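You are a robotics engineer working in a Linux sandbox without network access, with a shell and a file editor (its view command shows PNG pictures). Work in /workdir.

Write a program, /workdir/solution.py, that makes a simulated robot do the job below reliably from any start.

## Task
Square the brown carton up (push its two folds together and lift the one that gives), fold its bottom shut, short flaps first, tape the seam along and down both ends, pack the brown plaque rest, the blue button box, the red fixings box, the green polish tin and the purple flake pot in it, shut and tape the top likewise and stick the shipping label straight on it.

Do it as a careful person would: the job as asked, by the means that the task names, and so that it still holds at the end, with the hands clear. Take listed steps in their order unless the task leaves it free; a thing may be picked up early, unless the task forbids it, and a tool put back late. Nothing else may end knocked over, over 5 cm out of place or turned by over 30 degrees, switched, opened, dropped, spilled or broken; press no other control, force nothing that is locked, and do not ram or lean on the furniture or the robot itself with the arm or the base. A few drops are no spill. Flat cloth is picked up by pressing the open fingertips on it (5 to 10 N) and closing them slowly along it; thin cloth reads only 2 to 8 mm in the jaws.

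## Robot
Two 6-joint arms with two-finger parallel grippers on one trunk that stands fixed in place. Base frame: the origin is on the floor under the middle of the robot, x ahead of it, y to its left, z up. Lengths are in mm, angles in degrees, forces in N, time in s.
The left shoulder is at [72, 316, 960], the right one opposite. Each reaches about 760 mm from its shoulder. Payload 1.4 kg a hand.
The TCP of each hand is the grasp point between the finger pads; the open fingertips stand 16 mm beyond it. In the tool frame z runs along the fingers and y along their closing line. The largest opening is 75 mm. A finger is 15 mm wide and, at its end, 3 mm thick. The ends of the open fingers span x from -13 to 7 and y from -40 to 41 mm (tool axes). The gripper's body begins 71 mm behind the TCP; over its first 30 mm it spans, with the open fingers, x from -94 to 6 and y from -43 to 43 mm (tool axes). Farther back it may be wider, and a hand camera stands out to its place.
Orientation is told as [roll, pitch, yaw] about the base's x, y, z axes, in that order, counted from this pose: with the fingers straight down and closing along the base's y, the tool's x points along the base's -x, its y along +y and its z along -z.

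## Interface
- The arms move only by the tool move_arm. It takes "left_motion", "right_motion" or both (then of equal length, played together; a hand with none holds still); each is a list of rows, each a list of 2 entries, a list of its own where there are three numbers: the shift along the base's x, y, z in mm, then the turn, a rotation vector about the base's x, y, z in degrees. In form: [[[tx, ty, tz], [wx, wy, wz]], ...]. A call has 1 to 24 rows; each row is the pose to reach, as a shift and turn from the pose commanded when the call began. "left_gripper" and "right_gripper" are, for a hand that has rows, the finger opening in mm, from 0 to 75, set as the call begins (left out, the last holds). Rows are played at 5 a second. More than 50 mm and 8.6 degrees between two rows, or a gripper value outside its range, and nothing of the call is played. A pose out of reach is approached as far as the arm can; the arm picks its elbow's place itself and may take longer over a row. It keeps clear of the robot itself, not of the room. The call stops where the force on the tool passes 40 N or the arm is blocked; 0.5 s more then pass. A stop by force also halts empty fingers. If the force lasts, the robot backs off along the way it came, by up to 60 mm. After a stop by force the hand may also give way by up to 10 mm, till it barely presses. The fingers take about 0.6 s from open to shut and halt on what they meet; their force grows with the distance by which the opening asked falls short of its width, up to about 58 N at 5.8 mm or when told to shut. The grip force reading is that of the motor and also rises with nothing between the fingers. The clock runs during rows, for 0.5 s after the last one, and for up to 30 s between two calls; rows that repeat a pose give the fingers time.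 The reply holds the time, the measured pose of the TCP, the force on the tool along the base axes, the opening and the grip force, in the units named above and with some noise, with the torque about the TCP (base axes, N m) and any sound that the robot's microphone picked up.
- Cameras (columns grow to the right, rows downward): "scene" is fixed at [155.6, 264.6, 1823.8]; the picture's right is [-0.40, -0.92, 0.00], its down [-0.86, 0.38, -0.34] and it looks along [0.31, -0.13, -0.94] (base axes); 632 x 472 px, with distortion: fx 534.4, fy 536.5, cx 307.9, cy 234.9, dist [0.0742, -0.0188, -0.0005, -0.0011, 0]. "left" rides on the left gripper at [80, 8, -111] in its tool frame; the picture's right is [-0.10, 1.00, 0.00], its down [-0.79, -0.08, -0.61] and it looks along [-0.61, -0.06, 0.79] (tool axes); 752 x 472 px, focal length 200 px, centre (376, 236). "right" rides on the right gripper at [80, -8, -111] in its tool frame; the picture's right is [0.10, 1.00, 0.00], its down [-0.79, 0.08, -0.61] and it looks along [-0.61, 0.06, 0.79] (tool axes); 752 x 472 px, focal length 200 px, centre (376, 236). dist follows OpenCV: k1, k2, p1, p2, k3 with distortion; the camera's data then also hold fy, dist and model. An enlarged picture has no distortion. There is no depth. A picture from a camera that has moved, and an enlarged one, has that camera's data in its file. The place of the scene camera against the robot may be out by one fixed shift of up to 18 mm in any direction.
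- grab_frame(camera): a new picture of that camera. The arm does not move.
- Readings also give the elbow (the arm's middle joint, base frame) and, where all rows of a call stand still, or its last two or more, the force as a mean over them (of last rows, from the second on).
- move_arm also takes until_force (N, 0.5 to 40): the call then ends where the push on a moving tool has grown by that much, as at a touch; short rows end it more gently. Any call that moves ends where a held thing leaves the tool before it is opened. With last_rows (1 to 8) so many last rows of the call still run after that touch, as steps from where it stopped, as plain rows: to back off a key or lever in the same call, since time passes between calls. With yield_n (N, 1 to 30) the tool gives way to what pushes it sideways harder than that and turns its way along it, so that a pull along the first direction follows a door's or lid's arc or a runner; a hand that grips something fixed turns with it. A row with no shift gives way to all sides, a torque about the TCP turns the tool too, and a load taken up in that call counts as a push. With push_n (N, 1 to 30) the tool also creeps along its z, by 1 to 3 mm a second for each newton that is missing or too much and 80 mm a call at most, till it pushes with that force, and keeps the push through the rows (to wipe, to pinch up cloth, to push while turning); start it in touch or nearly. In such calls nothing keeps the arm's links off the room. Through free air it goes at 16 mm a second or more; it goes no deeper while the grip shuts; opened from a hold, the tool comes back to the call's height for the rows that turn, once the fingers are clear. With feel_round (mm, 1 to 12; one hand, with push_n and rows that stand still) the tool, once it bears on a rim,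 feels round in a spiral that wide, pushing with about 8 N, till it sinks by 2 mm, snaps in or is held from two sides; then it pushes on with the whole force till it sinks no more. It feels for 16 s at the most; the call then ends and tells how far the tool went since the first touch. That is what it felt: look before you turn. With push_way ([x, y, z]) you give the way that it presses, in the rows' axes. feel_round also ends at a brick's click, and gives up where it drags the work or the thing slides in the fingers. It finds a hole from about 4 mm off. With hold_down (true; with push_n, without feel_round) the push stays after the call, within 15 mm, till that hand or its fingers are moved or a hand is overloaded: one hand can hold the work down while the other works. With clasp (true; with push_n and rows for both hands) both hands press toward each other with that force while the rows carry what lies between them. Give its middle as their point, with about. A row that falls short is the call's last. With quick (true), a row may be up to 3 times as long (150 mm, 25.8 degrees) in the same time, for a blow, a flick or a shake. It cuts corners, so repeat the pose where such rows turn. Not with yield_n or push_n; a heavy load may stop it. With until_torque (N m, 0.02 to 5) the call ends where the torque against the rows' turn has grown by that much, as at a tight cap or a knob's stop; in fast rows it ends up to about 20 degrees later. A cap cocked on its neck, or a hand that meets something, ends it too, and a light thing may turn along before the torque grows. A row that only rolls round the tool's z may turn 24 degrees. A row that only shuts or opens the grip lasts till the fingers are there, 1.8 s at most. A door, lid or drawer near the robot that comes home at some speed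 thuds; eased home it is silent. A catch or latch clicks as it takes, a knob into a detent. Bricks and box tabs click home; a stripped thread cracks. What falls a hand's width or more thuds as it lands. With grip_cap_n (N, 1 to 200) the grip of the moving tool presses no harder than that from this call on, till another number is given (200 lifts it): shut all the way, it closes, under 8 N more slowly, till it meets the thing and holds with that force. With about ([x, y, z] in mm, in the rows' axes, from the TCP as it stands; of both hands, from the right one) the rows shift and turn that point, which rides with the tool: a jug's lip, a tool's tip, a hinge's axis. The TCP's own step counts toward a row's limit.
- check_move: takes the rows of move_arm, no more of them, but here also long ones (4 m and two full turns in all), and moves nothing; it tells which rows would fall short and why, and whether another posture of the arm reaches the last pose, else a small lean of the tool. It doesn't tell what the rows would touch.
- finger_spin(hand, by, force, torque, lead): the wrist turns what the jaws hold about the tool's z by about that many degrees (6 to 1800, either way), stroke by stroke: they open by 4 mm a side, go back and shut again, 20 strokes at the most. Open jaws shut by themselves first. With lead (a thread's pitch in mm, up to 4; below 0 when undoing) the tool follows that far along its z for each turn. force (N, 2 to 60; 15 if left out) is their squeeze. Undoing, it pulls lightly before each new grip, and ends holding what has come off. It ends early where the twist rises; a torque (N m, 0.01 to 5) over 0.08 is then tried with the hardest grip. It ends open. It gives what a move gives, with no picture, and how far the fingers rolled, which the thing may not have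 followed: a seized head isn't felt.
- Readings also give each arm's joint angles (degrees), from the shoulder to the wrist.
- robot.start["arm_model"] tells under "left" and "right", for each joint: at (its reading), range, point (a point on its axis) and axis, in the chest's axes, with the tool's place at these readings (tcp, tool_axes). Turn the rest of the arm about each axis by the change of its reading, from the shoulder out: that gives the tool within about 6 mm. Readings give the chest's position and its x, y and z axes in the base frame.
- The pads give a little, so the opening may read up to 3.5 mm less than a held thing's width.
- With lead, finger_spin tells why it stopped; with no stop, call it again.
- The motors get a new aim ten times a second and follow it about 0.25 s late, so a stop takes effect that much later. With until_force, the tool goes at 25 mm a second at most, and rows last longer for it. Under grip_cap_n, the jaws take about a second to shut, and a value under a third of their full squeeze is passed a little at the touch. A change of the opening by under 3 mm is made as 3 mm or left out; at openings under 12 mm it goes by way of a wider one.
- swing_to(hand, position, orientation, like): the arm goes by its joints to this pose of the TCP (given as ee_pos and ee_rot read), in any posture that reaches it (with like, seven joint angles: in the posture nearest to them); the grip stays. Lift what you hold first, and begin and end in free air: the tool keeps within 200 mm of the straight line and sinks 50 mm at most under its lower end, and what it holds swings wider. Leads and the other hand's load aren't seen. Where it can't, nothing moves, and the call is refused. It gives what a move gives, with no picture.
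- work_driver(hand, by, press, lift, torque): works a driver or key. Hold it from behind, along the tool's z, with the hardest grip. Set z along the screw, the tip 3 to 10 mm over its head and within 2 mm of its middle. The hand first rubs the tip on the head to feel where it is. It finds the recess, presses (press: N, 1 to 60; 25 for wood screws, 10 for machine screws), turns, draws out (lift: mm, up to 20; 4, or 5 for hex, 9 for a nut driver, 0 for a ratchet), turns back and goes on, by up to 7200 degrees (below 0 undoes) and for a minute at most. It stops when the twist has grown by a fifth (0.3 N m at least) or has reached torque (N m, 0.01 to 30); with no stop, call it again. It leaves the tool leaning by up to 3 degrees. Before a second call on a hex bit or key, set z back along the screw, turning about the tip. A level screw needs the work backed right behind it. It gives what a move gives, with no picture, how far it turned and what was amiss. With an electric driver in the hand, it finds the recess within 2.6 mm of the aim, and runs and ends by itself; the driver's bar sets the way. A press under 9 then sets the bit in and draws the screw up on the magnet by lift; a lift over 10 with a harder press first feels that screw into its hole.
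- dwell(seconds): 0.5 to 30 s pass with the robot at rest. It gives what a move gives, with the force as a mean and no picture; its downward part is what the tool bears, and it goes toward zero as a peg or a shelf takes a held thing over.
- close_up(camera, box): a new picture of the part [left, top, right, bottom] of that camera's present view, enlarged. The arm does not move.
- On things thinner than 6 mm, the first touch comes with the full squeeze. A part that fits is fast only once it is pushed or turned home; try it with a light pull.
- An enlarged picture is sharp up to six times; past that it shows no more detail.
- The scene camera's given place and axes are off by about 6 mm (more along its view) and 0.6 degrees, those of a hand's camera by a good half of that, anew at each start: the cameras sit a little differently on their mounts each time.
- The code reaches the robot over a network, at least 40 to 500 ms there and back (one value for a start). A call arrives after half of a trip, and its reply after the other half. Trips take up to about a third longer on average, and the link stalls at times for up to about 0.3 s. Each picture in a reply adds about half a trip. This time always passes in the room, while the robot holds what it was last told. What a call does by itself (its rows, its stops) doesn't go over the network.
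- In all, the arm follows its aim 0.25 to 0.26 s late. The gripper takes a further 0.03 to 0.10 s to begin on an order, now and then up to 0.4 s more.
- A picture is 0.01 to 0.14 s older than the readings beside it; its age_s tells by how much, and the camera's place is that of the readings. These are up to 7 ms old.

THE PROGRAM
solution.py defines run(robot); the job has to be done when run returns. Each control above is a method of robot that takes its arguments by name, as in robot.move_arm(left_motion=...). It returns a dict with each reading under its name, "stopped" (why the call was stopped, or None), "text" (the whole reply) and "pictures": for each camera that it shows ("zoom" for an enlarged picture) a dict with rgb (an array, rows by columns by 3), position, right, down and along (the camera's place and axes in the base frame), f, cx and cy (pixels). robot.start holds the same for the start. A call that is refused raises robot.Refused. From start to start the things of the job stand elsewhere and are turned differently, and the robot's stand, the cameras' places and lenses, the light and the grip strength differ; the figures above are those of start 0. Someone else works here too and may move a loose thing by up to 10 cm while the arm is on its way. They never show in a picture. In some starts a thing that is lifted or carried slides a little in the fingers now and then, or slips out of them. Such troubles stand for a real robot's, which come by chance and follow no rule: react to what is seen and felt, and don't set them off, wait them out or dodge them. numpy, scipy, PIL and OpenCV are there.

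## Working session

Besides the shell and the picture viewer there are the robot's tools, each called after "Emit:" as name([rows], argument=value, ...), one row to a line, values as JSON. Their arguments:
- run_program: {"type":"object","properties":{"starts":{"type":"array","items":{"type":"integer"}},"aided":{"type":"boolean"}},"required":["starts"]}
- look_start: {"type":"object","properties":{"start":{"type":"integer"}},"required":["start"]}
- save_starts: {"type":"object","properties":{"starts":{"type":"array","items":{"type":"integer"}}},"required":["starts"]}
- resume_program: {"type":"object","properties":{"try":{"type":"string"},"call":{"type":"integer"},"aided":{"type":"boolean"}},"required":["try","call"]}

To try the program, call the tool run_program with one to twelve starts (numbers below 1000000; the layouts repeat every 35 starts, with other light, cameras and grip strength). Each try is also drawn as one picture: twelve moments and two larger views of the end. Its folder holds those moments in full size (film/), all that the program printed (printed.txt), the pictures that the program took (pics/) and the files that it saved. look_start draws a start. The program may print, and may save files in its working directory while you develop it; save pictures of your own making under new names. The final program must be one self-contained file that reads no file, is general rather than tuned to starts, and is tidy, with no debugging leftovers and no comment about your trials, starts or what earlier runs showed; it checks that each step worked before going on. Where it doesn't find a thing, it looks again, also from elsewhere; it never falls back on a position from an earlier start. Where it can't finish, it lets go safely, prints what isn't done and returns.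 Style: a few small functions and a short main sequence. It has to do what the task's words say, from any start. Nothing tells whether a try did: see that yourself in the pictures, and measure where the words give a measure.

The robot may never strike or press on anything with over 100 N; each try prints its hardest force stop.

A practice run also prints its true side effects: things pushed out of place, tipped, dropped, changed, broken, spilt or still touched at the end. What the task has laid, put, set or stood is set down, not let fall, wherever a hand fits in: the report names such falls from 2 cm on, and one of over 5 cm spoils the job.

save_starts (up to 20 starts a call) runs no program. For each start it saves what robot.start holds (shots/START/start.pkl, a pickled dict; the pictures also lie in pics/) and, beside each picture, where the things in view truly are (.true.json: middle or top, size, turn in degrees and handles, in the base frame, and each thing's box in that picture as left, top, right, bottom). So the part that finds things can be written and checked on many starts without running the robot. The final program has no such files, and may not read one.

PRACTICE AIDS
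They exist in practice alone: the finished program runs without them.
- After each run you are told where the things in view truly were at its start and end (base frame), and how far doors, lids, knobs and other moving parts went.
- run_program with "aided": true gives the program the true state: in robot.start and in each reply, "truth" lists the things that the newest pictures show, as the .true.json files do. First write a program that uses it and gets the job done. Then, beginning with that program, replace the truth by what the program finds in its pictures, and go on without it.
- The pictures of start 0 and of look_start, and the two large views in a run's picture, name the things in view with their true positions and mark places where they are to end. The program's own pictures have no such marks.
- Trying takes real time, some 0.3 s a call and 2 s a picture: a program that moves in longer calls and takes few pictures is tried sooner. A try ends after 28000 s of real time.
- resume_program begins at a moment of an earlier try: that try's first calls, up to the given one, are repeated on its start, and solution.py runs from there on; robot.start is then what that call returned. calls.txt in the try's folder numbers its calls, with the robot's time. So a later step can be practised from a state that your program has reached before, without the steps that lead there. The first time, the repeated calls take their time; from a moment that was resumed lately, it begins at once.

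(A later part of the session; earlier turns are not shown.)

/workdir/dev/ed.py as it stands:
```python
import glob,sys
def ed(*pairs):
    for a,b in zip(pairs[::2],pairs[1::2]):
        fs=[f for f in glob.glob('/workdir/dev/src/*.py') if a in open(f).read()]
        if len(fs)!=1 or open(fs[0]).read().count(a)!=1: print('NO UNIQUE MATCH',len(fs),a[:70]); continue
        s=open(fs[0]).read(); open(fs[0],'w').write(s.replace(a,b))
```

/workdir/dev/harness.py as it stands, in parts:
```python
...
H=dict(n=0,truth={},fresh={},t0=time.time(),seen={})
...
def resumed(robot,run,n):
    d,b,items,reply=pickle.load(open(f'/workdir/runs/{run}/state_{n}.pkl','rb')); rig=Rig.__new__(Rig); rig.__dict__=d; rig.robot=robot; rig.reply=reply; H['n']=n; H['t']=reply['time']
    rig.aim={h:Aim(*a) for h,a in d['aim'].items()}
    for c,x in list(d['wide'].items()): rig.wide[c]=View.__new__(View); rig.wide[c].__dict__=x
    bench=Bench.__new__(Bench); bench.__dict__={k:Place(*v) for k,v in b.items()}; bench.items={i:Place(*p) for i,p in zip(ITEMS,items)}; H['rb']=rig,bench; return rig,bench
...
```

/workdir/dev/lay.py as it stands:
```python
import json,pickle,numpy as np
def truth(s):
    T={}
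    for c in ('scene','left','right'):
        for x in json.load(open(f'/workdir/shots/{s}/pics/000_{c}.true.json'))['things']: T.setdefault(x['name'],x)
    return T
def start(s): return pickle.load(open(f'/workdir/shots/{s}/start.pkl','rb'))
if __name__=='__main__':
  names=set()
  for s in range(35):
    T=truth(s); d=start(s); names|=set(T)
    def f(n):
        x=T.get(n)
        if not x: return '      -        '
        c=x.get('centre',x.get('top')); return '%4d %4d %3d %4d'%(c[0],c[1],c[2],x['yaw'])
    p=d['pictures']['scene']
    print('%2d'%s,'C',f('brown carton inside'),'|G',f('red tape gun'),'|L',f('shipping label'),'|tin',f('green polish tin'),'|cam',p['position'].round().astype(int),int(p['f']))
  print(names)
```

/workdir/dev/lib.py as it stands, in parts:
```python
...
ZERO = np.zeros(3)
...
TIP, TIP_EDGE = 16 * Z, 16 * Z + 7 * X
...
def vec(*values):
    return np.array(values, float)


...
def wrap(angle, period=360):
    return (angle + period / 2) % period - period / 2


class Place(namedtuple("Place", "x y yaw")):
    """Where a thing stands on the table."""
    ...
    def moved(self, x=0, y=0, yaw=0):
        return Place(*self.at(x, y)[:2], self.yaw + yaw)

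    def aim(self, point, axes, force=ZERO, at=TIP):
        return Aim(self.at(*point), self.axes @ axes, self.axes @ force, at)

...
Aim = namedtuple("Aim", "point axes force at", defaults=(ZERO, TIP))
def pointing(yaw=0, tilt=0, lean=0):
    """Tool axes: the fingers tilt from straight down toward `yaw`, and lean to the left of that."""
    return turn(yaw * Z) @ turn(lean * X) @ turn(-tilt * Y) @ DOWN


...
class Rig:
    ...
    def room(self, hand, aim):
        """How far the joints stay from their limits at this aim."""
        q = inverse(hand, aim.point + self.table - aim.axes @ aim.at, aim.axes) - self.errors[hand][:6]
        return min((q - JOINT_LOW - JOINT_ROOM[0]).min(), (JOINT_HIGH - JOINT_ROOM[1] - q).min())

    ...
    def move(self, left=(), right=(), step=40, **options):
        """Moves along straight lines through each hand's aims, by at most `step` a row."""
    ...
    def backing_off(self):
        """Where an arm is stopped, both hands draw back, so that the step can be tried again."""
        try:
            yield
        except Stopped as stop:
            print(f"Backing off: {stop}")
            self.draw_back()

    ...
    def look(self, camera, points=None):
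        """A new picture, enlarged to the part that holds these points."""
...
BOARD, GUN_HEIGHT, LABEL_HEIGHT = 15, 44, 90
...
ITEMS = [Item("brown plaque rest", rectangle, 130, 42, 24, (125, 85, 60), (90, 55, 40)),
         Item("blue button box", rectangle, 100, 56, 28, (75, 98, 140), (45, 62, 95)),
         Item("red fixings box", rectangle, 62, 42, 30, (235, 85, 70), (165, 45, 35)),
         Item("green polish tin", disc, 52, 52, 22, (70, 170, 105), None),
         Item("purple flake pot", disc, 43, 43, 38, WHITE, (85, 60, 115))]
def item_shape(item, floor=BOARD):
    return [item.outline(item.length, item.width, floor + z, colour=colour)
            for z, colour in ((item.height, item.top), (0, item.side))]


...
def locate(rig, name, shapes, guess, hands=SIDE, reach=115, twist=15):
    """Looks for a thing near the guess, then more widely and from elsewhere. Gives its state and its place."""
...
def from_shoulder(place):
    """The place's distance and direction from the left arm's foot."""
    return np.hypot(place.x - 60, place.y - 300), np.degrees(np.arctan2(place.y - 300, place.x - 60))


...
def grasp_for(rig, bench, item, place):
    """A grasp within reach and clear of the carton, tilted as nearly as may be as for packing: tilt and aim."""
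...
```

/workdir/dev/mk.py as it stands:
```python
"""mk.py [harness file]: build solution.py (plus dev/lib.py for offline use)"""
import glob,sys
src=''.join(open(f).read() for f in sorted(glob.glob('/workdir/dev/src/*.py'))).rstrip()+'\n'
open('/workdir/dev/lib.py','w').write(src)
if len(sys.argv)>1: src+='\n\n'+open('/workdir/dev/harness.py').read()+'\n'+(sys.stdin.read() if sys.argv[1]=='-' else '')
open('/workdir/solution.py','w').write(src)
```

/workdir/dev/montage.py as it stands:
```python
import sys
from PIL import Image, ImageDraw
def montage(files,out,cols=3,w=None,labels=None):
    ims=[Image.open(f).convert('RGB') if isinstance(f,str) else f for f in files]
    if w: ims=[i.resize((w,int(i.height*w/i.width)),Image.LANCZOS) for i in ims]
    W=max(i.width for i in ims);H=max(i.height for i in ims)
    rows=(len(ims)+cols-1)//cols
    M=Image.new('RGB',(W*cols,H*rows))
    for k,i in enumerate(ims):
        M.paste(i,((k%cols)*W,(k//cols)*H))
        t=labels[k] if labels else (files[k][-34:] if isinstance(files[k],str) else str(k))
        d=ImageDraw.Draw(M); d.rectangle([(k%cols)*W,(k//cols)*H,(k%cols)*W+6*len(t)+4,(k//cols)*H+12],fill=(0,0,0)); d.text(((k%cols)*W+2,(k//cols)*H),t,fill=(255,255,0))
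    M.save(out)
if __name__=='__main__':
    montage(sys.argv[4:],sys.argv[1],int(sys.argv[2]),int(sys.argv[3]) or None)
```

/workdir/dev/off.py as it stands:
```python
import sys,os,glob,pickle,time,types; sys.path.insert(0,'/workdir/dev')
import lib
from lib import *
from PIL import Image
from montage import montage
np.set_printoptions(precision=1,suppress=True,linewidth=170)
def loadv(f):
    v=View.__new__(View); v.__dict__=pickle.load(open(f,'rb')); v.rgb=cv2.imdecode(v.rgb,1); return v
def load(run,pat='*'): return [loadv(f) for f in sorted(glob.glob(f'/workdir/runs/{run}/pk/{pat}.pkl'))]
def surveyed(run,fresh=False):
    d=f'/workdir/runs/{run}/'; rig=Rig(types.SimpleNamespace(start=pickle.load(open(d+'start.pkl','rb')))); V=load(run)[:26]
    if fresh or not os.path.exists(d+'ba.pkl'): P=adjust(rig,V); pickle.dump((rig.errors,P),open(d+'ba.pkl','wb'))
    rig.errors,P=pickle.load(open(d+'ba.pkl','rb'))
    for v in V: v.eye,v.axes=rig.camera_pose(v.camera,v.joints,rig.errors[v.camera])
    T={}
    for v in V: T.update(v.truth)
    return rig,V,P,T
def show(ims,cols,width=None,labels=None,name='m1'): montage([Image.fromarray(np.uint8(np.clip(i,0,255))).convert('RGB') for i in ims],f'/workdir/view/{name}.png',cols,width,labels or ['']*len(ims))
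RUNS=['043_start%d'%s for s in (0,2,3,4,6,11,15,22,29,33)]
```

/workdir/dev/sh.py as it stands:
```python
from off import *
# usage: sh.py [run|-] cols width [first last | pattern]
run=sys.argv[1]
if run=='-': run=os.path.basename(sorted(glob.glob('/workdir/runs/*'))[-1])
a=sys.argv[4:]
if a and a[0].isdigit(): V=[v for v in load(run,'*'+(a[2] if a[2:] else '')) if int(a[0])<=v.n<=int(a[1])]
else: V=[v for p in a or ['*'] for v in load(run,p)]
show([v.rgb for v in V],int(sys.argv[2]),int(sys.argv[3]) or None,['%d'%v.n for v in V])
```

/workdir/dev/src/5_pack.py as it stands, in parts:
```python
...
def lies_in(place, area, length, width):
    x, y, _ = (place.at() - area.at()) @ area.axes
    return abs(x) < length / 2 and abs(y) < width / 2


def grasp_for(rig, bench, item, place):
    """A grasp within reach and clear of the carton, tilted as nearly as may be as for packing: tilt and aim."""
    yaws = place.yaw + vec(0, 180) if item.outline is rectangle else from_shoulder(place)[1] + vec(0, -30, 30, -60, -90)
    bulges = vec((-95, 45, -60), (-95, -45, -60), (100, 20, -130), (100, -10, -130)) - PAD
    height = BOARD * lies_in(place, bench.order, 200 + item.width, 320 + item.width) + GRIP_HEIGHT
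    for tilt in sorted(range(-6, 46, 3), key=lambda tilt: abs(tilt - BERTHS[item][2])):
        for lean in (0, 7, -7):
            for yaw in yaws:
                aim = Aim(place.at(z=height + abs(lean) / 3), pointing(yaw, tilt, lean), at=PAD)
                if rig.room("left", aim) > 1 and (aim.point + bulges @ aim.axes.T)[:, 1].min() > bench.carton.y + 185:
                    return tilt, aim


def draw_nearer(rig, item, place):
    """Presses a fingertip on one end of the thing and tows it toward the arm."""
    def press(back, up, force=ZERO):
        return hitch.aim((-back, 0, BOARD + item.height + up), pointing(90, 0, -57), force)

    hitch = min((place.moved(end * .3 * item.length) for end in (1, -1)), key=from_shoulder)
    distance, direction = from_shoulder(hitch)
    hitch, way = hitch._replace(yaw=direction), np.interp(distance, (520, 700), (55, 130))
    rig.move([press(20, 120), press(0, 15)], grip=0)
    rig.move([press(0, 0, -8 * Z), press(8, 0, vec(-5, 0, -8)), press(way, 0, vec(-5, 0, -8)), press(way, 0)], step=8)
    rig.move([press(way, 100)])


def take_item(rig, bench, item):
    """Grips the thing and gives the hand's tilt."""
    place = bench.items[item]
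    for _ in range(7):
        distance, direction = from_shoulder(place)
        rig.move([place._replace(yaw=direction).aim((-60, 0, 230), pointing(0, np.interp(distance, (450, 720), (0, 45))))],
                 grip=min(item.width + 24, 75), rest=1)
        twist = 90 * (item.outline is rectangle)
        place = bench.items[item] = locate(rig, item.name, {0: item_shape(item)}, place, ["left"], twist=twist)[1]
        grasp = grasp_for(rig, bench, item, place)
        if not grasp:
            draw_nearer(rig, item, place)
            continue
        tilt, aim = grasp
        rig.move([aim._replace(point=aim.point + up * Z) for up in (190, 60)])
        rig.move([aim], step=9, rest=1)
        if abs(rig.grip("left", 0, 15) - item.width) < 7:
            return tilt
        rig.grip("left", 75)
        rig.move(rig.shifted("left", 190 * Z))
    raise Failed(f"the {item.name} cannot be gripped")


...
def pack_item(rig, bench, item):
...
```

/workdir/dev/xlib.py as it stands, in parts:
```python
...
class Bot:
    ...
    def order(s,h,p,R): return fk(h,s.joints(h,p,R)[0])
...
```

```bash
cd /workdir/dev; cat > g8.py <<'E'
from off import *
import lay
rig=Rig(types.SimpleNamespace(start=lay.start(0)))
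for n in range(35):
    T=lay.truth(n); b=types.SimpleNamespace(carton=Place(415,-50,0))
    I={i:Place(*T[i.name]['centre'][:2],T[i.name]['yaw']) for i in ITEMS}
    ob=T.get('order board'); b.order=Place(*ob['centre'][:2],ob['yaw']) if ob else Place(*np.mean([p[:2] for p in I.values()],0),I[ITEMS[0]].yaw)
    out=[]
    for i,p in I.items():
        d,a=from_shoulder(p); g=grasp_for(rig,b,i,p)
        if not g:
            k=next(k for k in range(0,300,10) if grasp_for(rig,b,i,Place(*p._replace(yaw=a).moved(-k)[:2],p.yaw)))
            out.append('%s d%d off%d need%d'%(i.name[:5],d,wrap(p.yaw-a,180),k))
    if out: print(n,'board',vec(*b.order),'d%d'%from_shoulder(b.order)[0],out)
for t in (20,30,35,40,43,45,50):
    print(t,[max(d for d in range(400,760) if rig.room('left',Aim(vec(60+d,300,z),pointing(0,t)))>0) for z in (15,40)],end='; ')
for t in (45,50,57,62,66,70):
    print(t,[max(d for d in range(400,790) if rig.room('left',Aim(vec(60+d,300,z),pointing(90,0,-t)))>0) for z in (15,40)],end='; ')
E
python g8.py
```

```text
4 board [611.4 433.2 -91. ] d567 ['brown d683 off79 need130']
9 board [657.8 344.2  85. ] d599 ['blue  d711 off84 need170', 'red f d642 off75 need80']
10 board [650.8 455.2  37. ] d610 ['red f d680 off22 need20']
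12 board [612.4 335.4 131. ] d553 ['blue  d661 off-57 need50']
13 board [533.4 253.4  93. ] d475 ['blue  d593 off-80 need50']
14 board [473.  271.8 172. ] d413 ['brown d401 off13 need50']
15 board [519.6 367.4 -86. ] d464 ['brown d587 off88 need50']
17 board [579. 343.  97.] d520 ['blue  d637 off-86 need100', 'red f d551 off85 need10']
20 board [489.  366.6 -75. ] d434 ['brown d560 off-82 need20']
21 board [557.8 419.  128. ] d511 ['blue  d627 off-67 need40']
24 board [677.4 314.8 177. ] d617 ['purpl d663 off-6 need10']
27 board [551.2 475.8 115. ] d521 ['blue  d639 off-83 need100', 'red f d550 off88 need10']
28 board [624.8 403.6 147. ] d574 ['blue  d673 off-49 need50']
33 board [463. 492. -54.] d446 ['brown d576 off-80 need30']
20 [562, 558]; 30 [606, 604]; 35 [628, 626]; 40 [649, 647]; 43 [660, 659]; 45 [668, 667]; 50 [686, 686]; 45 [697, 697]; 50 [711, 712]; 57 [727, 729]; 62 [735, 739]; 66 [740, 745]; 70 [743, 748]; 
```

```bash
cd /workdir/dev; grep '^==' ../runs/059_start9/log.txt | tail -8; python mk.py - <<'E'
def main(robot):
    rig,bench=resumed(robot,'059_start9',233)
    item=ITEMS[2]; place=bench.items[item]
    def see(place):
        distance, direction = from_shoulder(place)
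        rig.move([place._replace(yaw=direction).aim((-60, 0, 200), pointing(0, np.interp(distance, (450, 720), (0, 45))))], grip=0, rest=1)
        p=locate(rig, item.name, {0: item_shape(item)}, place, ["left"], twist=45)[1]
        print('   board',H['truth'].get('order board',{}).get('centre')); return p
    place=see(place)
    for name,axes,at,w,x0 in (('tilt48',pointing(0,48),TIP_EDGE,0,0),('tilt42',pointing(0,42),TIP_EDGE,0,0),('lean45',pointing(90,0,-45),TIP,0,0),('open',pointing(90,0,-57),TIP-10*Y,20,-10),('lean57',pointing(90,0,-57),TIP,0,0),('tilt35',pointing(0,35),TIP_EDGE,0,0)):
        print('TEST',name)
        h=place._replace(yaw=from_shoulder(place)[1])
        def press(back,up,force=ZERO): return h.aim((x0-back,0,BOARD+item.height+up),axes,force,at)
        rig.move([press(20,100),press(0,15)],grip=w,rest=2)
        rig.move([press(0,0,-4*Z)],step=6,rest=2)
        rig.look('scene',place.at(z=40)+100*vec(X,-X,Y,-Y))
        rig.move([press(4,0,vec(-2,0,-4)),press(15,0,vec(-2,0,-4))],step=5,rest=1)
        rig.move([press(30,0,vec(-2,0,-4))],step=5,rest=1)
        rig.move([press(30,0),press(30,80)],step=20)
        place=see(place)
E
```

```text
== 201 t477 real 763 take_item
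== 217 t508 real 802 take_item
== 233 t539 real 841 take_item
== 279 t652 real 975 take_item
== 319 t743 real 1090 shut_top
== 319 t743 real 1090 bring
== 319 t743 real 1090 fold_short_flaps
== 343 t853 real 1343 end
```

Emit:
resume_program(try="059_start9", call=233, aided=true)

```text
start 9: the program ran to its end; ended at 632 s after 57 calls; force stops 0; side effects: none; picture: runs/060_start9/film.png
truly, at the start (base frame, mm): brown carton middle [493.0, 103.0, 742.0], turned -89.0 degrees; brown plaque rest middle [536.0, 378.0, 767.0], turned 85.0 degrees; brown carton inside top [448.0, 102.0, 828.0], turned -89.0 degrees; blue button box middle [771.0, 310.0, 769.0], turned 85.0 degrees; red fixings box middle [694.0, 403.0, 770.0], turned 85.0 degrees; green polish tin middle [607.0, 331.0, 766.0], turned 85.0 degrees; purple flake pot middle [681.0, 299.0, 774.0], turned 85.0 degrees; shipping label middle [456.0, -497.0, 830.0], turned -86.0 degrees; brown carton back bottom flap middle [401.0, -68.0, 752.0], turned to 0.0 degrees (shut 90.0, open 0.0); brown carton front bottom flap middle [399.0, 102.0, 742.0], turned to 0.0 degrees (shut 90.0, open 0.0); brown carton back wall middle [495.0, -67.0, 752.0], turned to 178.0 degrees (shut 90.0, open 0.0); brown carton left bottom flap middle [403.0, 137.0, 749.0], turned to 0.0 degrees (shut 90.0, open 0.0); brown carton left wall middle [493.0, 138.0, 749.0], turned to 2.0 degrees (shut 90.0, open 0.0); brown carton back top flap middle [589.0, -66.0, 752.0], turned to 0.0 degrees (shut 90.0, open 0.0); red tape gun middle [488.0, -337.0, 784.0], turned 4.0 degrees; brown carton front top flap middle [587.0, 104.0, 742.0], turned to 0.0 degrees (shut 90.0, open 0.0)
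truly, at the end (base frame, mm): brown carton middle [507.0, -4.0, 792.0], turned -93.0 degrees; brown plaque rest middle [461.0, 23.0, 759.0], turned -91.0 degrees; brown carton inside top [420.0, 0.0, 748.0], turned -93.0 degrees; blue button box middle [771.0, 310.0, 769.0], turned 85.0 degrees; red fixings box middle [696.0, 403.0, 770.0], turned 84.0 degrees; green polish tin middle [390.0, -80.0, 758.0], turned -11.0 degrees; purple flake pot middle [395.0, -18.0, 764.0], turned -8.0 degrees; shipping label middle [456.0, -497.0, 830.0], turned -86.0 degrees; order board middle [664.0, 356.0, 747.0], turned 85.0 degrees; brown carton right top flap middle [414.0, -153.0, 872.0], turned to -41.0 degrees (shut 90.0, open 0.0); brown carton left top flap middle [426.0, 147.0, 872.0], turned to -41.3 degrees (shut 90.0, open 0.0); brown carton back top flap middle [334.0, -2.0, 886.0], turned to 1.0 degrees (shut 90.0, open 0.0); brown carton left wall middle [426.0, 119.0, 792.0], turned to 88.0 degrees (shut 90.0, open 0.0); brown carton right wall middle [414.0, -125.0, 792.0], turned to 88.0 degrees (shut 90.0, open 0.0); red tape gun middle [488.0, -337.0, 784.0], turned 1.0 degrees; brown carton front top flap middle [507.0, -4.0, 886.0], turned to -0.1 degrees (shut 90.0, open 0.0)
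truly, parts that move: brown carton back bottom flap turns from 90 (shut) to 0 (open) degrees: 0 at the start, 0 to 90.3 on the way, 90 at the end; brown carton front bottom flap turns from 90 (shut) to 0 (open) degrees: 0 at the start, 0 to 90.3 on the way, 90.1 at the end; brown carton back wall turns from 90 (shut) to 0 (open) degrees: 178 at the start, 45 to 178 on the way, 92 at the end; brown carton left bottom flap turns from 90 (shut) to 0 (open) degrees: 0 at the start, 0 to 143.8 on the way, 89.9 at the end; brown carton left wall turns from 90 (shut) to 0 (open) degrees: 2 at the start, 2 to 135 on the way, 88 at the end; brown carton back top flap turns from 90 (shut) to 0 (open) degrees: 0 at the start, -0.7 to 4.9 on the way, 1 at the end; brown carton front top flap turns from 90 (shut) to 0 (open) degrees: 0 at the start, -5.2 to 1.4 on the way, -0.1 at the end; brown carton left top flap turns from 90 (shut) to 0 (open) degrees: 0 at the start, -79 to 1.4 on the way, -41.3 at the end
```

```bash
cd /workdir; ./L | cut -c1-150
```

```text
## 060_start9
    . 234 t543 see:1268 l [631 396 202] e[ 2 -2  2] F[-7 -2 -2] w0
SEE 236 t543 red fixings box 0 [689.2 407.  -94.6] off [ 1.1 -0.6 -1.2] s1.69 cpu1 true [694.0, 403.0, 770.0] yaw 85.0 tilt 0
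   board [664.0, 356.0, 747.0]
TEST tilt48
    . 237 t547 main:1276 l [687 406  58] e[-3 -1 -2] F[-5 -1  1] w0
    . 238 t549 main:1277 l [689 406  39] e[ 0 -1 -6] F[0 0 7] w0
    . 240 t551 main:1279 l [678 405  39] e[ 4  0 -6] F[3 2 8] w0
    . 241 t552 main:1280 l [638 398  17] e[-21  -4 -28] F[ 2  0 -1] w0
    . 242 t554 main:1281 l [663 402 124] e[ 4  0 -1] F[ 0  0 -1] w0
    . 243 t556 see:1268 l [634 396 203] e[4 0 3] F[-7 -2 -2] w0
SEE 245 t556 red fixings box 0 [689.2 409.2 -94.6] off [0.  2.3 0. ] s1.56 cpu1 true [694.0, 403.0, 770.0] yaw 85.0 tilt 0
   board [664.0, 356.0, 747.0]
TEST tilt42
    . 246 t560 main:1276 l [688 408  60] e[-1 -2  0] F[-7 -2  1] w0
    . 247 t561 main:1277 l [682 407  38] e[-7 -2 -7] F[-9 -2 16] w0
    . 249 t563 main:1279 l [681 407  39] e[ 7  0 -6] F[5 1 8] w0
    . 250 t565 main:1280 l [669 405  42] e[ 9  1 -3] F[3 0 9] w0
    . 251 t567 main:1281 l [663 406 123] e[ 4  1 -2] F[ 1  1 -2] w0
    . 252 t568 see:1268 l [632 402 197] e[ 2  3 -3] F[ 2  0 -1] w0
SEE 254 t568 red fixings box 0 [690.3 411.5 -94.6] off [1.1 2.3 0. ] s1.35 cpu1 true [695.0, 403.0, 770.0] yaw 85.0 tilt 0
   board [664.0, 356.0, 747.0]
TEST lean45
    . 255 t574 main:1276 l [688 408  59] e[-2 -4 -1] F[-4 -1  3] w0
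    . 256 t576 main:1277 l [692 410  41] e[ 2 -1 -4] F[-4  0  8] w0
    . 258 t578 main:1279 l [680 408  42] e[ 4 -1 -3] F[4 0 6] w0
    . 259 t579 main:1280 l [641 400  16] e[-20  -7 -29] F[1 0 0] w0
    . 260 t581 main:1281 l [664 406 124] e[ 3 -1 -1] F[0 0 0] w0
    . 261 t585 see:1268 l [634 400 198] e[ 2 -1 -2] F[1 0 0] w0
SEE 263 t585 red fixings box 0 [690.3 409.2 -94.6] off [ 0.  -2.3  0. ] s1.41 cpu1 true [695.0, 403.0, 770.0] yaw 85.0 tilt 0
   board [664.0, 356.0, 747.0]
TEST open
    . 264 t591 main:1276 l [678 406  58] e[-3 -1 -2] F[-5 -1  2] w20
    . 265 t593 main:1277 l [677 407  41] e[-3 -1 -4] F[-5 -2 10] w20
    . 267 t595 main:1279 l [659 404  32] e[ -6  -1 -13] F[5 2 2] w20
    . 268 t596 main:1280 l [645 401  32] e[ -5  -1 -13] F[4 1 2] w20
    . 269 t598 main:1281 l [653 402 127] e[2 0 2] F[ 0  0 -2] w20
    . 270 t602 see:1268 l [634 397 201] e[ 3 -2  1] F[-5 -1 -2] w0
SEE 272 t602 red fixings box 0 [690.7 409.2 -94.6] off [0.5 0.  0. ] s1.67 cpu1 true [695.0, 403.0, 770.0] yaw 85.0 tilt 0
   board [664.0, 356.0, 747.0]
TEST lean57
    . 273 t608 main:1276 l [690 407  60] e[-1 -2  0] F[-3 -1  2] w0
    . 274 t610 main:1277 l [691 408  42] e[ 0 -1 -3] F[-4 -1  9] w0
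    . 276 t612 main:1279 l [677 406  43] e[ 1 -1 -2] F[5 1 5] w0
    . 277 t613 main:1280 l [646 399  16] e[-15  -5 -29] F[4 0 0] w0
    . 278 t615 main:1281 l [663 405 126] e[2 1 1] F[ 0  0 -2] w0
    . 279 t619 see:1268 l [634 397 199] e[ 2 -2 -1] F[7 1 2] w0
SEE 281 t619 red fixings box 0 [690.7 409.2 -94.6] off [0. 0. 0.] s1.68 cpu1 true [695.0, 403.0, 770.0] yaw 85.0 tilt 0
   board [664.0, 356.0, 747.0]
TEST tilt35
    . 282 t623 main:1276 l [688 409  62] e[-3 -1  2] F[-3  0  1] w0
    . 283 t625 main:1277 l [684 407  39] e[-7 -2 -6] F[-8 -1 14] w0
    . 285 t627 main:1279 l [683 407  39] e[ 7  0 -6] F[ 4  1 10] w0
    . 286 t628 main:1280 l [670 406  42] e[ 9  2 -3] F[4 1 9] w0
    . 287 t630 main:1281 l [663 405 123] e[ 2  1 -2] F[6 1 0] w0
    . 288 t631 see:1268 l [635 401 198] e[ 3  2 -2] F[6 1 1] w0
SEE 290 t631 red fixings box 0 [691.2 409.8 -94.6] off [0.5 0.6 0. ] s1.46 cpu1 true [696.0, 403.0, 770.0] yaw 84.0 tilt 0
   board [664.0, 356.0, 747.0]
== 290 t631 real 713 end
13:02:37
```

```bash
cd /workdir/dev; python sh.py - 3 520 '236*' '248*' '266*' '275*' '284*' '290*'
```

```text
(no output)
```

View /workdir/view/m1.png

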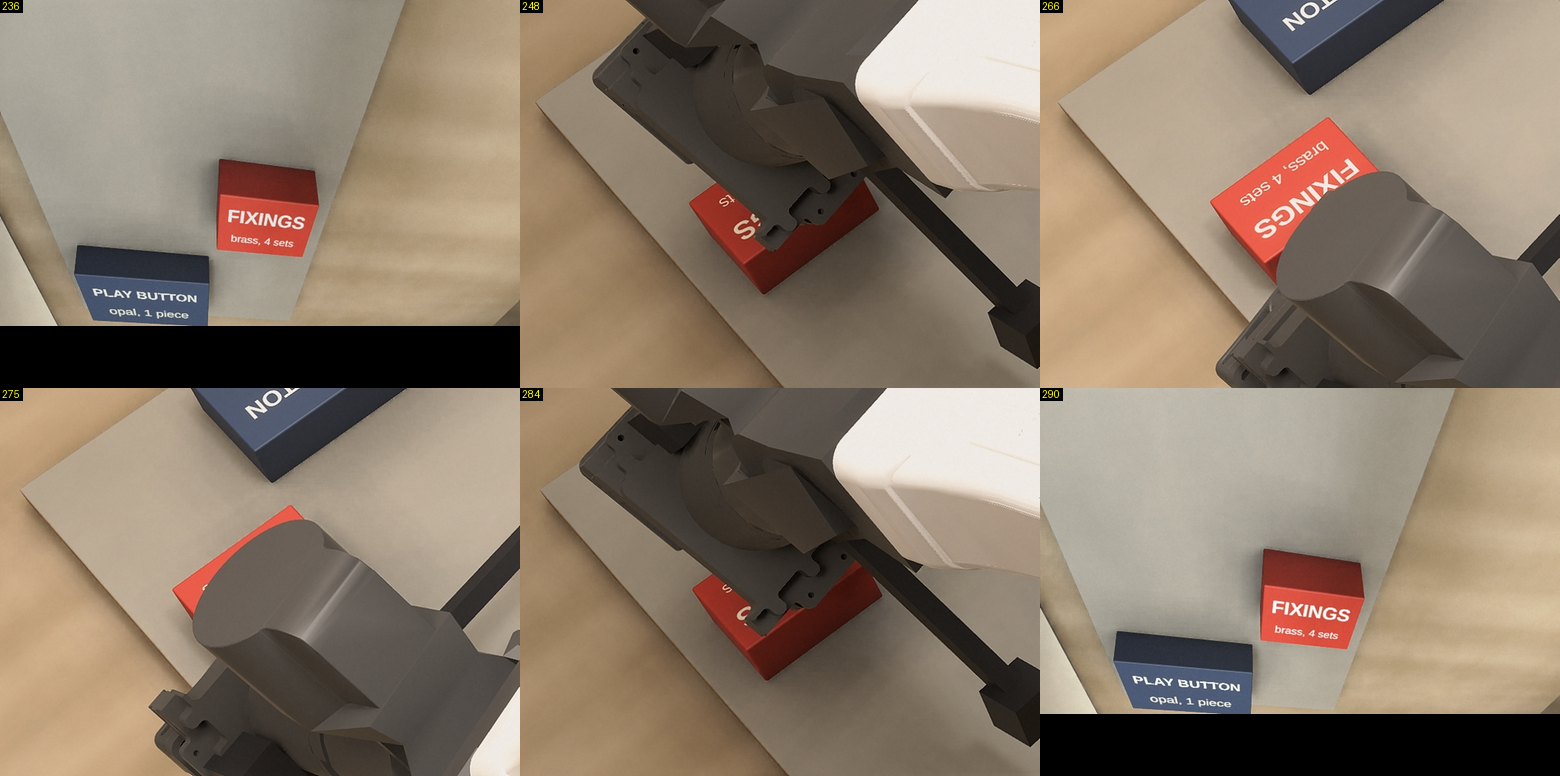

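```bash
cd /workdir/dev; python mk.py - <<'E'
def main(robot):
    rig,bench=resumed(robot,'059_start9',233)
    def see():
        v=rig.look('scene',bench.order.at()+250*vec(X,-X,Y,-Y)); b=v.truth['order board']; print('   board',b['centre'],b['yaw']); return Place(b['centre'][0]-4,b['centre'][1]+6,b['yaw'])
    place=see(); way=40
    for name,axes,F in (('down',pointing(0,2),6),('t15',pointing(0,15),6),('t15',pointing(0,15),12),('t30',pointing(0,30),6),('t30',pointing(0,30),12),('l15',pointing(90,0,-15),6),('l15',pointing(90,0,-15),12),('l30',pointing(90,0,-30),6),('l30',pointing(90,0,-30),12),('l45',pointing(90,0,-45),12)):
        print('TEST',name,F)
        for way in (50,-50):
            h=place._replace(yaw=from_shoulder(place)[1]).moved(-130)
            def press(back,up,force=ZERO): return h.aim((-back,0,BOARD+up),axes,force,TIP_EDGE if name[0]=='t' else TIP)
            rig.move([press(0,60),press(0,12)],grip=0)
            f=vec(-.4*F*np.sign(way),0,-F)
            with rig.backing_off():
                rig.move([press(0,0,-F*Z),press(way/8,0,f),press(way,0,f)],step=6,rest=1)
                rig.move([press(way,0),press(way,60)],step=20)
            place=see()
E
```

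```text
(no output)
```

Emit:
resume_program(try="059_start9", call=233, aided=true)

```text
start 9: the program ran to its end; ended at 540 s after 1 calls; force stops 0; side effects: none; picture: runs/061_start9/film.png
truly, at the start (base frame, mm): brown carton middle [493.0, 103.0, 742.0], turned -89.0 degrees; brown plaque rest middle [536.0, 378.0, 767.0], turned 85.0 degrees; brown carton inside top [448.0, 102.0, 828.0], turned -89.0 degrees; blue button box middle [771.0, 310.0, 769.0], turned 85.0 degrees; red fixings box middle [694.0, 403.0, 770.0], turned 85.0 degrees; green polish tin middle [607.0, 331.0, 766.0], turned 85.0 degrees; purple flake pot middle [681.0, 299.0, 774.0], turned 85.0 degrees; shipping label middle [456.0, -497.0, 830.0], turned -86.0 degrees; brown carton back bottom flap middle [401.0, -68.0, 752.0], turned to 0.0 degrees (shut 90.0, open 0.0); brown carton front bottom flap middle [399.0, 102.0, 742.0], turned to 0.0 degrees (shut 90.0, open 0.0); brown carton back wall middle [495.0, -67.0, 752.0], turned to 178.0 degrees (shut 90.0, open 0.0); brown carton left bottom flap middle [403.0, 137.0, 749.0], turned to 0.0 degrees (shut 90.0, open 0.0); brown carton left wall middle [493.0, 138.0, 749.0], turned to 2.0 degrees (shut 90.0, open 0.0); brown carton back top flap middle [589.0, -66.0, 752.0], turned to 0.0 degrees (shut 90.0, open 0.0); red tape gun middle [488.0, -337.0, 784.0], turned 4.0 degrees; brown carton front top flap middle [587.0, 104.0, 742.0], turned to 0.0 degrees (shut 90.0, open 0.0)
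truly, at the end (base frame, mm): brown carton middle [507.0, -4.0, 792.0], turned -93.0 degrees; brown plaque rest middle [461.0, 23.0, 759.0], turned -91.0 degrees; brown carton inside top [420.0, 0.0, 748.0], turned -93.0 degrees; blue button box middle [771.0, 310.0, 769.0], turned 85.0 degrees; red fixings box middle [694.0, 403.0, 770.0], turned 85.0 degrees; purple flake pot middle [395.0, -18.0, 764.0], turned -8.0 degrees; shipping label middle [456.0, -497.0, 830.0], turned -86.0 degrees; brown carton right top flap middle [414.0, -153.0, 872.0], turned to -41.0 degrees (shut 90.0, open 0.0); brown carton left top flap middle [426.0, 147.0, 872.0], turned to -41.3 degrees (shut 90.0, open 0.0); brown carton back top flap middle [334.0, -2.0, 886.0], turned to 1.0 degrees (shut 90.0, open 0.0); brown carton right wall middle [414.0, -125.0, 792.0], turned to 88.0 degrees (shut 90.0, open 0.0); brown carton left wall middle [426.0, 119.0, 792.0], turned to 88.0 degrees (shut 90.0, open 0.0); red tape gun middle [488.0, -337.0, 784.0], turned 1.0 degrees; brown carton front top flap middle [507.0, -4.0, 886.0], turned to -0.1 degrees (shut 90.0, open 0.0); label feeder middle [482.0, -495.0, 792.0], turned -86.0 degrees; brown carton back wall middle [333.0, -2.0, 792.0], turned to 92.0 degrees (shut 90.0, open 0.0)
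truly, parts that move: brown carton back bottom flap turns from 90 (shut) to 0 (open) degrees: 0 at the start, 0 to 0 on the way, 0 at the end; brown carton front bottom flap turns from 90 (shut) to 0 (open) degrees: 0 at the start, 0 to 0 on the way, 0 at the end; brown carton back wall turns from 90 (shut) to 0 (open) degrees: 178 at the start, 92 to 178 on the way, 92 at the end; brown carton left bottom flap turns from 90 (shut) to 0 (open) degrees: 0 at the start, 0 to 0 on the way, 0 at the end; brown carton left wall turns from 90 (shut) to 0 (open) degrees: 2 at the start, 2 to 88 on the way, 88 at the end; brown carton back top flap turns from 90 (shut) to 0 (open) degrees: 0 at the start, 0 to 1 on the way, 1 at the end; brown carton front top flap turns from 90 (shut) to 0 (open) degrees: 0 at the start, -0.1 to 0 on the way, -0.1 at the end; brown carton right top flap turns from 90 (shut) to 0 (open) degrees: -41 at the start, -41 to -41 on the way, -41 at the end
```

```bash
cd /workdir; ./L 'TEST|board|main:1279|NOTE|EXC' | cut -c1-150
```

```text
## 061_start9
EXC KeyError('order board') ['run:1250', 'main:1267', 'see:1266']
13:03:47
```

```bash
cd /workdir/dev; python mk.py - <<'E'
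def main(robot):
    rig,bench=resumed(robot,'059_start9',233)
    rig.move([Aim(vec(520,330,150),pointing(0,15))],grip=0)
    def see():
        rig.look('left'); rig.look('scene'); b=H['truth']['order board']; print('   board',b['centre'],b['yaw']); return Place(b['centre'][0]-4,b['centre'][1]+6,b['yaw'])
    place=see(); way=40
    for name,axes,F in (('down',pointing(0,2),6),('t15',pointing(0,15),6),('t15',pointing(0,15),12),('t30',pointing(0,30),6),('t30',pointing(0,30),12),('l15',pointing(90,0,-15),6),('l15',pointing(90,0,-15),12),('l30',pointing(90,0,-30),6),('l30',pointing(90,0,-30),12),('l45',pointing(90,0,-45),12)):
        print('TEST',name,F)
        for way in (50,-50):
            h=place._replace(yaw=from_shoulder(place)[1]).moved(-130)
            def press(back,up,force=ZERO): return h.aim((-back,0,BOARD+up),axes,force,TIP_EDGE if name[0]=='t' else TIP)
            rig.move([press(0,60),press(0,12)],grip=0)
            f=vec(-.4*F*np.sign(way),0,-F)
            with rig.backing_off():
                rig.move([press(0,0,-F*Z),press(way/8,0,f),press(way,0,f)],step=6,rest=1)
                rig.move([press(way,0),press(way,90)],step=20)
            place=see()
E
```

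```text
(no output)
```

Emit:
resume_program(try="059_start9", call=233, aided=true)

```text
start 9: the program ran to its end; ended at 701 s after 112 calls; force stops 9, the hardest at 52 N; side effects: none; picture: runs/062_start9/film.png
truly, at the start (base frame, mm): brown carton middle [493.0, 103.0, 742.0], turned -89.0 degrees; brown plaque rest middle [536.0, 378.0, 767.0], turned 85.0 degrees; brown carton inside top [448.0, 102.0, 828.0], turned -89.0 degrees; blue button box middle [771.0, 310.0, 769.0], turned 85.0 degrees; red fixings box middle [694.0, 403.0, 770.0], turned 85.0 degrees; green polish tin middle [607.0, 331.0, 766.0], turned 85.0 degrees; purple flake pot middle [681.0, 299.0, 774.0], turned 85.0 degrees; shipping label middle [456.0, -497.0, 830.0], turned -86.0 degrees; brown carton back bottom flap middle [401.0, -68.0, 752.0], turned to 0.0 degrees (shut 90.0, open 0.0); brown carton front bottom flap middle [399.0, 102.0, 742.0], turned to 0.0 degrees (shut 90.0, open 0.0); brown carton back wall middle [495.0, -67.0, 752.0], turned to 178.0 degrees (shut 90.0, open 0.0); brown carton left bottom flap middle [403.0, 137.0, 749.0], turned to 0.0 degrees (shut 90.0, open 0.0); brown carton left wall middle [493.0, 138.0, 749.0], turned to 2.0 degrees (shut 90.0, open 0.0); brown carton back top flap middle [589.0, -66.0, 752.0], turned to 0.0 degrees (shut 90.0, open 0.0); red tape gun middle [488.0, -337.0, 784.0], turned 4.0 degrees; brown carton front top flap middle [587.0, 104.0, 742.0], turned to 0.0 degrees (shut 90.0, open 0.0)
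truly, at the end (base frame, mm): brown carton middle [507.0, -4.0, 792.0], turned -93.0 degrees; brown plaque rest middle [461.0, 23.0, 759.0], turned -91.0 degrees; brown carton inside top [420.0, 0.0, 748.0], turned -93.0 degrees; blue button box middle [771.0, 310.0, 769.0], turned 85.0 degrees; red fixings box middle [694.0, 403.0, 770.0], turned 85.0 degrees; green polish tin middle [390.0, -80.0, 758.0], turned -11.0 degrees; purple flake pot middle [395.0, -18.0, 764.0], turned -8.0 degrees; shipping label middle [456.0, -497.0, 830.0], turned -86.0 degrees; brown carton left top flap middle [426.0, 147.0, 872.0], turned to -41.3 degrees (shut 90.0, open 0.0); brown carton left wall middle [426.0, 119.0, 792.0], turned to 88.0 degrees (shut 90.0, open 0.0); order board middle [665.0, 355.0, 747.0], turned 85.0 degrees; brown carton front top flap middle [507.0, -4.0, 886.0], turned to -0.1 degrees (shut 90.0, open 0.0); brown carton left bottom flap middle [425.0, 76.0, 746.0], turned to 89.9 degrees (shut 90.0, open 0.0); brown carton back top flap middle [334.0, -2.0, 886.0], turned to 1.0 degrees (shut 90.0, open 0.0); brown carton back wall middle [333.0, -2.0, 792.0], turned to 92.0 degrees (shut 90.0, open 0.0); brown carton front bottom flap middle [464.0, -2.0, 742.0], turned to 90.1 degrees (shut 90.0, open 0.0)
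truly, parts that move: brown carton back bottom flap turns from 90 (shut) to 0 (open) degrees: 0 at the start, 0 to 90 on the way, 90 at the end; brown carton front bottom flap turns from 90 (shut) to 0 (open) degrees: 0 at the start, 0 to 90.1 on the way, 90.1 at the end; brown carton back wall turns from 90 (shut) to 0 (open) degrees: 178 at the start, 92 to 178 on the way, 92 at the end; brown carton left bottom flap turns from 90 (shut) to 0 (open) degrees: 0 at the start, 0 to 89.9 on the way, 89.9 at the end; brown carton left wall turns from 90 (shut) to 0 (open) degrees: 2 at the start, 2 to 88 on the way, 88 at the end; brown carton back top flap turns from 90 (shut) to 0 (open) degrees: 0 at the start, 0 to 1 on the way, 1 at the end; brown carton front top flap turns from 90 (shut) to 0 (open) degrees: 0 at the start, -0.1 to 0 on the way, -0.1 at the end; brown carton right top flap turns from 90 (shut) to 0 (open) degrees: -41 at the start, -41 to -41 on the way, -41 at the end
```

```bash
cd /workdir; ./L 'TEST|board|main:1277|NOTE|EXC' | cut -c1-150
```

```text
## 062_start9
   board [664.0, 356.0, 747.0] 85.0
TEST down 6
    . 238 t548 main:1277 l [518 347  12] e[37  3 -3] F[10  1 18] w0
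   board [664.0, 356.0, 747.0] 85.0
    . 243 t556 main:1277 l [528 348  13] e[-53  -6  -2] F[-12  -2  13] w0
   board [665.0, 356.0, 747.0] 85.0
TEST t15 6
    . 248 t564 main:1277 l [512 346  11] e[30  2 -4] F[9 2 9] w0
   board [664.0, 356.0, 747.0] 85.0
    . 253 t571 main:1277 l [525 347  13] e[-55  -6  -2] F[-16  -1  16] w0
   board [665.0, 356.0, 747.0] 85.0
TEST t15 12
    . 258 t578 main:1277 l [512 346   6] e[30  3 -9] F[10  1 24] w0
   board [664.0, 356.0, 747.0] 85.0
    . 263 t586 main:1277 l [524 347  10] e[-57  -7  -5] F[-11  -1  33] w0
   board [665.0, 356.0, 747.0] 85.0
TEST t30 6
    . 268 t594 main:1277 l [497 345  13] e[15  1 -2] F[8 0 6] w0
   board [664.0, 356.0, 747.0] 85.0
  NOTE 273 ['stopped in row 13 (left hand): the force on the tool passed its limit at 41 N (the readings are from after the stop); the commanded pose 
    . 273 t601 main:1277 l [522 347  13] e[-59  -6  -2] F[-1 -1 15] w0
   board [665.0, 356.0, 747.0] 85.0
TEST t30 12
  NOTE 279 ['stopped in row 4 (left hand): the force on the tool passed its limit at 47 N (the readings are from after the stop); the commanded pose i
    . 279 t609 main:1277 l [525 348  13] e[43  5 -2] F[-6 -1 12] w0
   board [665.0, 356.0, 747.0] 85.0
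  NOTE 285 ['stopped in row 4 (left hand): the force on the tool passed its limit at 45 N (the readings are from after the stop); the commanded pose i
    . 285 t617 main:1277 l [522 347  14] e[-59  -7  -1] F[ 1 -1  5] w0
   board [665.0, 356.0, 747.0] 85.0
TEST l15 6
    . 291 t629 main:1277 l [498 346  13] e[16  3 -2] F[8 2 7] w0
   board [665.0, 356.0, 747.0] 85.0
    . 296 t636 main:1277 l [523 347  11] e[-58  -7  -4] F[-17   5  32] w1
   board [665.0, 356.0, 747.0] 85.0
TEST l15 12
    . 301 t644 main:1277 l [505 345   9] e[23  2 -6] F[14  2 15] w0
   board [665.0, 356.0, 747.0] 85.0
  NOTE 306 ['stopped in row 3 (left hand): the force on the tool passed its limit at 40 N (the readings are from after the stop); the commanded pose i
    . 306 t649 main:1277 l [520 347  16] e[-61  -7   1] F[-2  0  5] w0
   board [665.0, 356.0, 747.0] 85.0
TEST l30 6
    . 312 t659 main:1277 l [469 342   2] e[-12  -2 -13] F[4 1 2] w0
   board [665.0, 356.0, 747.0] 85.0
  NOTE 317 ['stopped in row 6 (left hand): the force on the tool passed its limit at 43 N (the readings are from after the stop); the commanded pose i
    . 317 t666 main:1277 l [525 346  16] e[-57  -8   1] F[-1  1  5] w0
   board [665.0, 356.0, 747.0] 85.0
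TEST l30 12
  NOTE 323 ['stopped in row 4 (left hand): the force on the tool passed its limit at 52 N (the readings are from after the stop); the commanded pose i
    . 323 t673 main:1277 l [519 348  15] e[37  4  0] F[-7  1  8] w0
   board [665.0, 355.0, 747.0] 85.0
  NOTE 329 ['stopped in row 3 (left hand): the force on the tool passed its limit at 40 N (the readings are from after the stop); the commanded pose i
    . 329 t681 main:1277 l [525 346  17] e[-56  -7   2] F[-2  0  4] w0
   board [665.0, 355.0, 747.0] 85.0
TEST l45 12
  NOTE 335 ['stopped in row 3 (left hand): the force on the tool passed its limit at 47 N (the readings are from after the stop); the commanded pose i
    . 335 t688 main:1277 l [530 347  17] e[48  4  2] F[ 0  0 -2] w0
   board [665.0, 355.0, 747.0] 85.0
  NOTE 341 ['stopped in row 3 (left hand): the force on the tool passed its limit at 48 N (the readings are from after the stop); the commanded pose i
    . 341 t696 main:1277 l [524 346  17] e[-57  -7   2] F[-5  0  6] w0
   board [665.0, 355.0, 747.0] 85.0
13:07:17
```

```bash
cd /workdir/dev; python - <<'E'
from ed import ed
s=open('src/5_pack.py').read()
a=s[s.index('def draw_nearer'):s.index('def take_item')]
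ed(a,'''def draw_nearer(rig, item, place):
    """Hooks a fingertip over the far edge of the thing, near one end, and rakes it toward the arm."""
    def hook(back, up, force=ZERO):
        lean = np.interp(distance + beyond - back, (600, 700, 745), (28, 48, 66))
        return hitch.aim((beyond - back, 0, BOARD + item.height + up), pointing(90, 0, -lean), force)

    hitch = min((place.moved(end * .25 * item.length) for end in (1, -1)), key=from_shoulder)
    distance, direction = from_shoulder(hitch)
    hitch, way = hitch._replace(yaw=direction), np.interp(distance, (520, 700), (60, 130))
    beyond = 11 + next(x for x in range(item.length) if not lies_in(hitch.moved(x), place, item.length, item.width))
    rig.move([hook(30, 120), hook(0, 20)], grip=0)
    rig.move([hook(0, -4, -Z), hook(10, -4, vec(-2, 0, -2)), hook(way, -6, vec(-2, 0, -2)), hook(way, 10)], step=8)
    rig.move([hook(way, 100)])


''','range(-6, 46, 3)','range(-6, 52, 3)')
E
python mk.py - <<'E'
def main(robot):
    rig,bench=resumed(robot,'059_start9',233)
    for i in (2,1): pack_item(rig,bench,ITEMS[i])
E
```

```text
(no output)
```

Emit:
resume_program(try="059_start9", call=233, aided=true)

```text
start 9: the program ran to its end; ended at 662 s after 53 calls; force stops 0; side effects: none; picture: runs/063_start9/film.png
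truly, at the start (base frame, mm): brown carton middle [493.0, 103.0, 742.0], turned -89.0 degrees; brown plaque rest middle [536.0, 378.0, 767.0], turned 85.0 degrees; brown carton inside top [448.0, 102.0, 828.0], turned -89.0 degrees; blue button box middle [771.0, 310.0, 769.0], turned 85.0 degrees; red fixings box middle [694.0, 403.0, 770.0], turned 85.0 degrees; green polish tin middle [607.0, 331.0, 766.0], turned 85.0 degrees; purple flake pot middle [681.0, 299.0, 774.0], turned 85.0 degrees; shipping label middle [456.0, -497.0, 830.0], turned -86.0 degrees; brown carton back bottom flap middle [401.0, -68.0, 752.0], turned to 0.0 degrees (shut 90.0, open 0.0); brown carton front bottom flap middle [399.0, 102.0, 742.0], turned to 0.0 degrees (shut 90.0, open 0.0); brown carton back wall middle [495.0, -67.0, 752.0], turned to 178.0 degrees (shut 90.0, open 0.0); brown carton left bottom flap middle [403.0, 137.0, 749.0], turned to 0.0 degrees (shut 90.0, open 0.0); brown carton left wall middle [493.0, 138.0, 749.0], turned to 2.0 degrees (shut 90.0, open 0.0); brown carton back top flap middle [589.0, -66.0, 752.0], turned to 0.0 degrees (shut 90.0, open 0.0); red tape gun middle [488.0, -337.0, 784.0], turned 4.0 degrees; brown carton front top flap middle [587.0, 104.0, 742.0], turned to 0.0 degrees (shut 90.0, open 0.0)
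truly, at the end (base frame, mm): brown carton middle [507.0, -4.0, 792.0], turned -93.0 degrees; brown plaque rest middle [461.0, 23.0, 759.0], turned -91.0 degrees; brown carton inside top [420.0, 0.0, 748.0], turned -93.0 degrees; blue button box middle [400.0, 60.0, 761.0], turned 88.0 degrees; red fixings box middle [453.0, -81.0, 762.0], turned -91.0 degrees; green polish tin middle [390.0, -80.0, 758.0], turned -11.0 degrees; purple flake pot middle [395.0, -18.0, 764.0], turned -8.0 degrees; shipping label middle [456.0, -497.0, 830.0], turned -86.0 degrees; brown carton back top flap middle [334.0, -2.0, 886.0], turned to 1.0 degrees (shut 90.0, open 0.0); brown carton left top flap middle [426.0, 147.0, 872.0], turned to -41.3 degrees (shut 90.0, open 0.0); brown carton front top flap middle [507.0, -4.0, 886.0], turned to -0.1 degrees (shut 90.0, open 0.0); brown carton left wall middle [426.0, 119.0, 792.0], turned to 88.0 degrees (shut 90.0, open 0.0); brown carton back wall middle [333.0, -2.0, 792.0], turned to 92.0 degrees (shut 90.0, open 0.0); brown carton right top flap middle [414.0, -153.0, 872.0], turned to -40.9 degrees (shut 90.0, open 0.0); brown carton left bottom flap middle [425.0, 76.0, 746.0], turned to 89.8 degrees (shut 90.0, open 0.0); brown carton back bottom flap middle [376.0, -4.0, 742.0], turned to 90.0 degrees (shut 90.0, open 0.0)
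truly, parts that move: brown carton back bottom flap turns from 90 (shut) to 0 (open) degrees: 0 at the start, 0 to 90 on the way, 90 at the end; brown carton front bottom flap turns from 90 (shut) to 0 (open) degrees: 0 at the start, 0 to 90.1 on the way, 90.1 at the end; brown carton back wall turns from 90 (shut) to 0 (open) degrees: 178 at the start, 92 to 178 on the way, 92 at the end; brown carton left bottom flap turns from 90 (shut) to 0 (open) degrees: 0 at the start, 0 to 89.9 on the way, 89.8 at the end; brown carton left wall turns from 90 (shut) to 0 (open) degrees: 2 at the start, 2 to 88 on the way, 88 at the end; brown carton back top flap turns from 90 (shut) to 0 (open) degrees: 0 at the start, 0 to 1 on the way, 1 at the end; brown carton front top flap turns from 90 (shut) to 0 (open) degrees: 0 at the start, -0.1 to 0 on the way, -0.1 at the end; brown carton right top flap turns from 90 (shut) to 0 (open) degrees: -41 at the start, -41 to -40.9 on the way, -40.9 at the end
```

```bash
cd /workdir; ./L 'draw_n|SEE|NOTE|EXC' | cut -c1-150
```

```text
## 063_start9
SEE 237 t541 carton 0 [418.4   0.7  -2.3] off [ 0.  -0.7 -0.2] s0.47 cpu2 true [420  -3 792] yaw -93 tilt 90 bt1 lt-41 rt-41 rw88
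SEE 240 t547 red fixings box 0 [689.3 409.3 -94.6] off [ 1.2  1.8 -1.2] s1.76 cpu1 true [694.0, 403.0, 770.0] yaw 85.0 tilt 0
    . 241 t553 draw_nearer:1088 l [712 398  62] e[-9  0 -3] F[-1  0  1] w0
    . 242 t557 draw_nearer:1089 l [620 383  53] e[ 2  0 -2] F[ 0  0 -2] w0
    . 243 t559 draw_nearer:1090 l [624 384 145] e[7 1 0] F[ 1  0 -2] w0
SEE 246 t562 red fixings box 0 [595.7 391.3 -99.1] off [-93.6 -18.   -4.6] s1.85 cpu1 true [599.0, 386.0, 770.0] yaw 80.0 tilt 0
SEE 259 t594 carton 0 [419.6   5.4  -2.1] off [1.2 4.7 0.2] s0.45 cpu2 true [420  -3 792] yaw -93 tilt 90 bt1 lt-41 rt-40 rw88
SEE 262 t600 blue button box 0 [766.4 318.3  85.5] off [3.5 5.7 0.8] s1.37 cpu1 true [771.0, 310.0, 769.0] yaw 85.0 tilt 0
    . 263 t606 draw_nearer:1088 l [796 292  52] e[ -9  -1 -11] F[-6  1  1] w0
    . 264 t611 draw_nearer:1089 l [675 292  51] e[ 1 -2 -2] F[ 1  0 -2] w0
    . 265 t612 draw_nearer:1090 l [680 293 144] e[ 6 -2  1] F[ 0  0 -1] w0
SEE 268 t616 blue button box 0 [740.6 291.3 175.5] off [-25.9 -27.   90. ] s0.50 cpu1 true [648.0, 309.0, 769.0] yaw 83.0 tilt 0
SEE 271 t620 blue button box 0 [644.5 315.4  83.3] off [-121.9   -2.9   -2.2] s2.17 cpu2 true [648.0, 309.0, 769.0] yaw 83.0 tilt 0
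    . 272 t627 draw_nearer:1088 l [674 290  64] e[-7  0  1] F[0 0 1] w0
    . 273 t631 draw_nearer:1089 l [599 292  49] e[ 2  1 -4] F[ 1  0 -3] w0
    . 274 t633 draw_nearer:1090 l [601 291 140] e[ 3  0 -3] F[ 2  0 -1] w0
SEE 277 t636 blue button box 0 [566.1 313.8  80.4] off [-78.5  -1.7  -3. ] s1.53 cpu2 true [569.0, 309.0, 769.0] yaw 80.0 tilt 0
13:10:19
```

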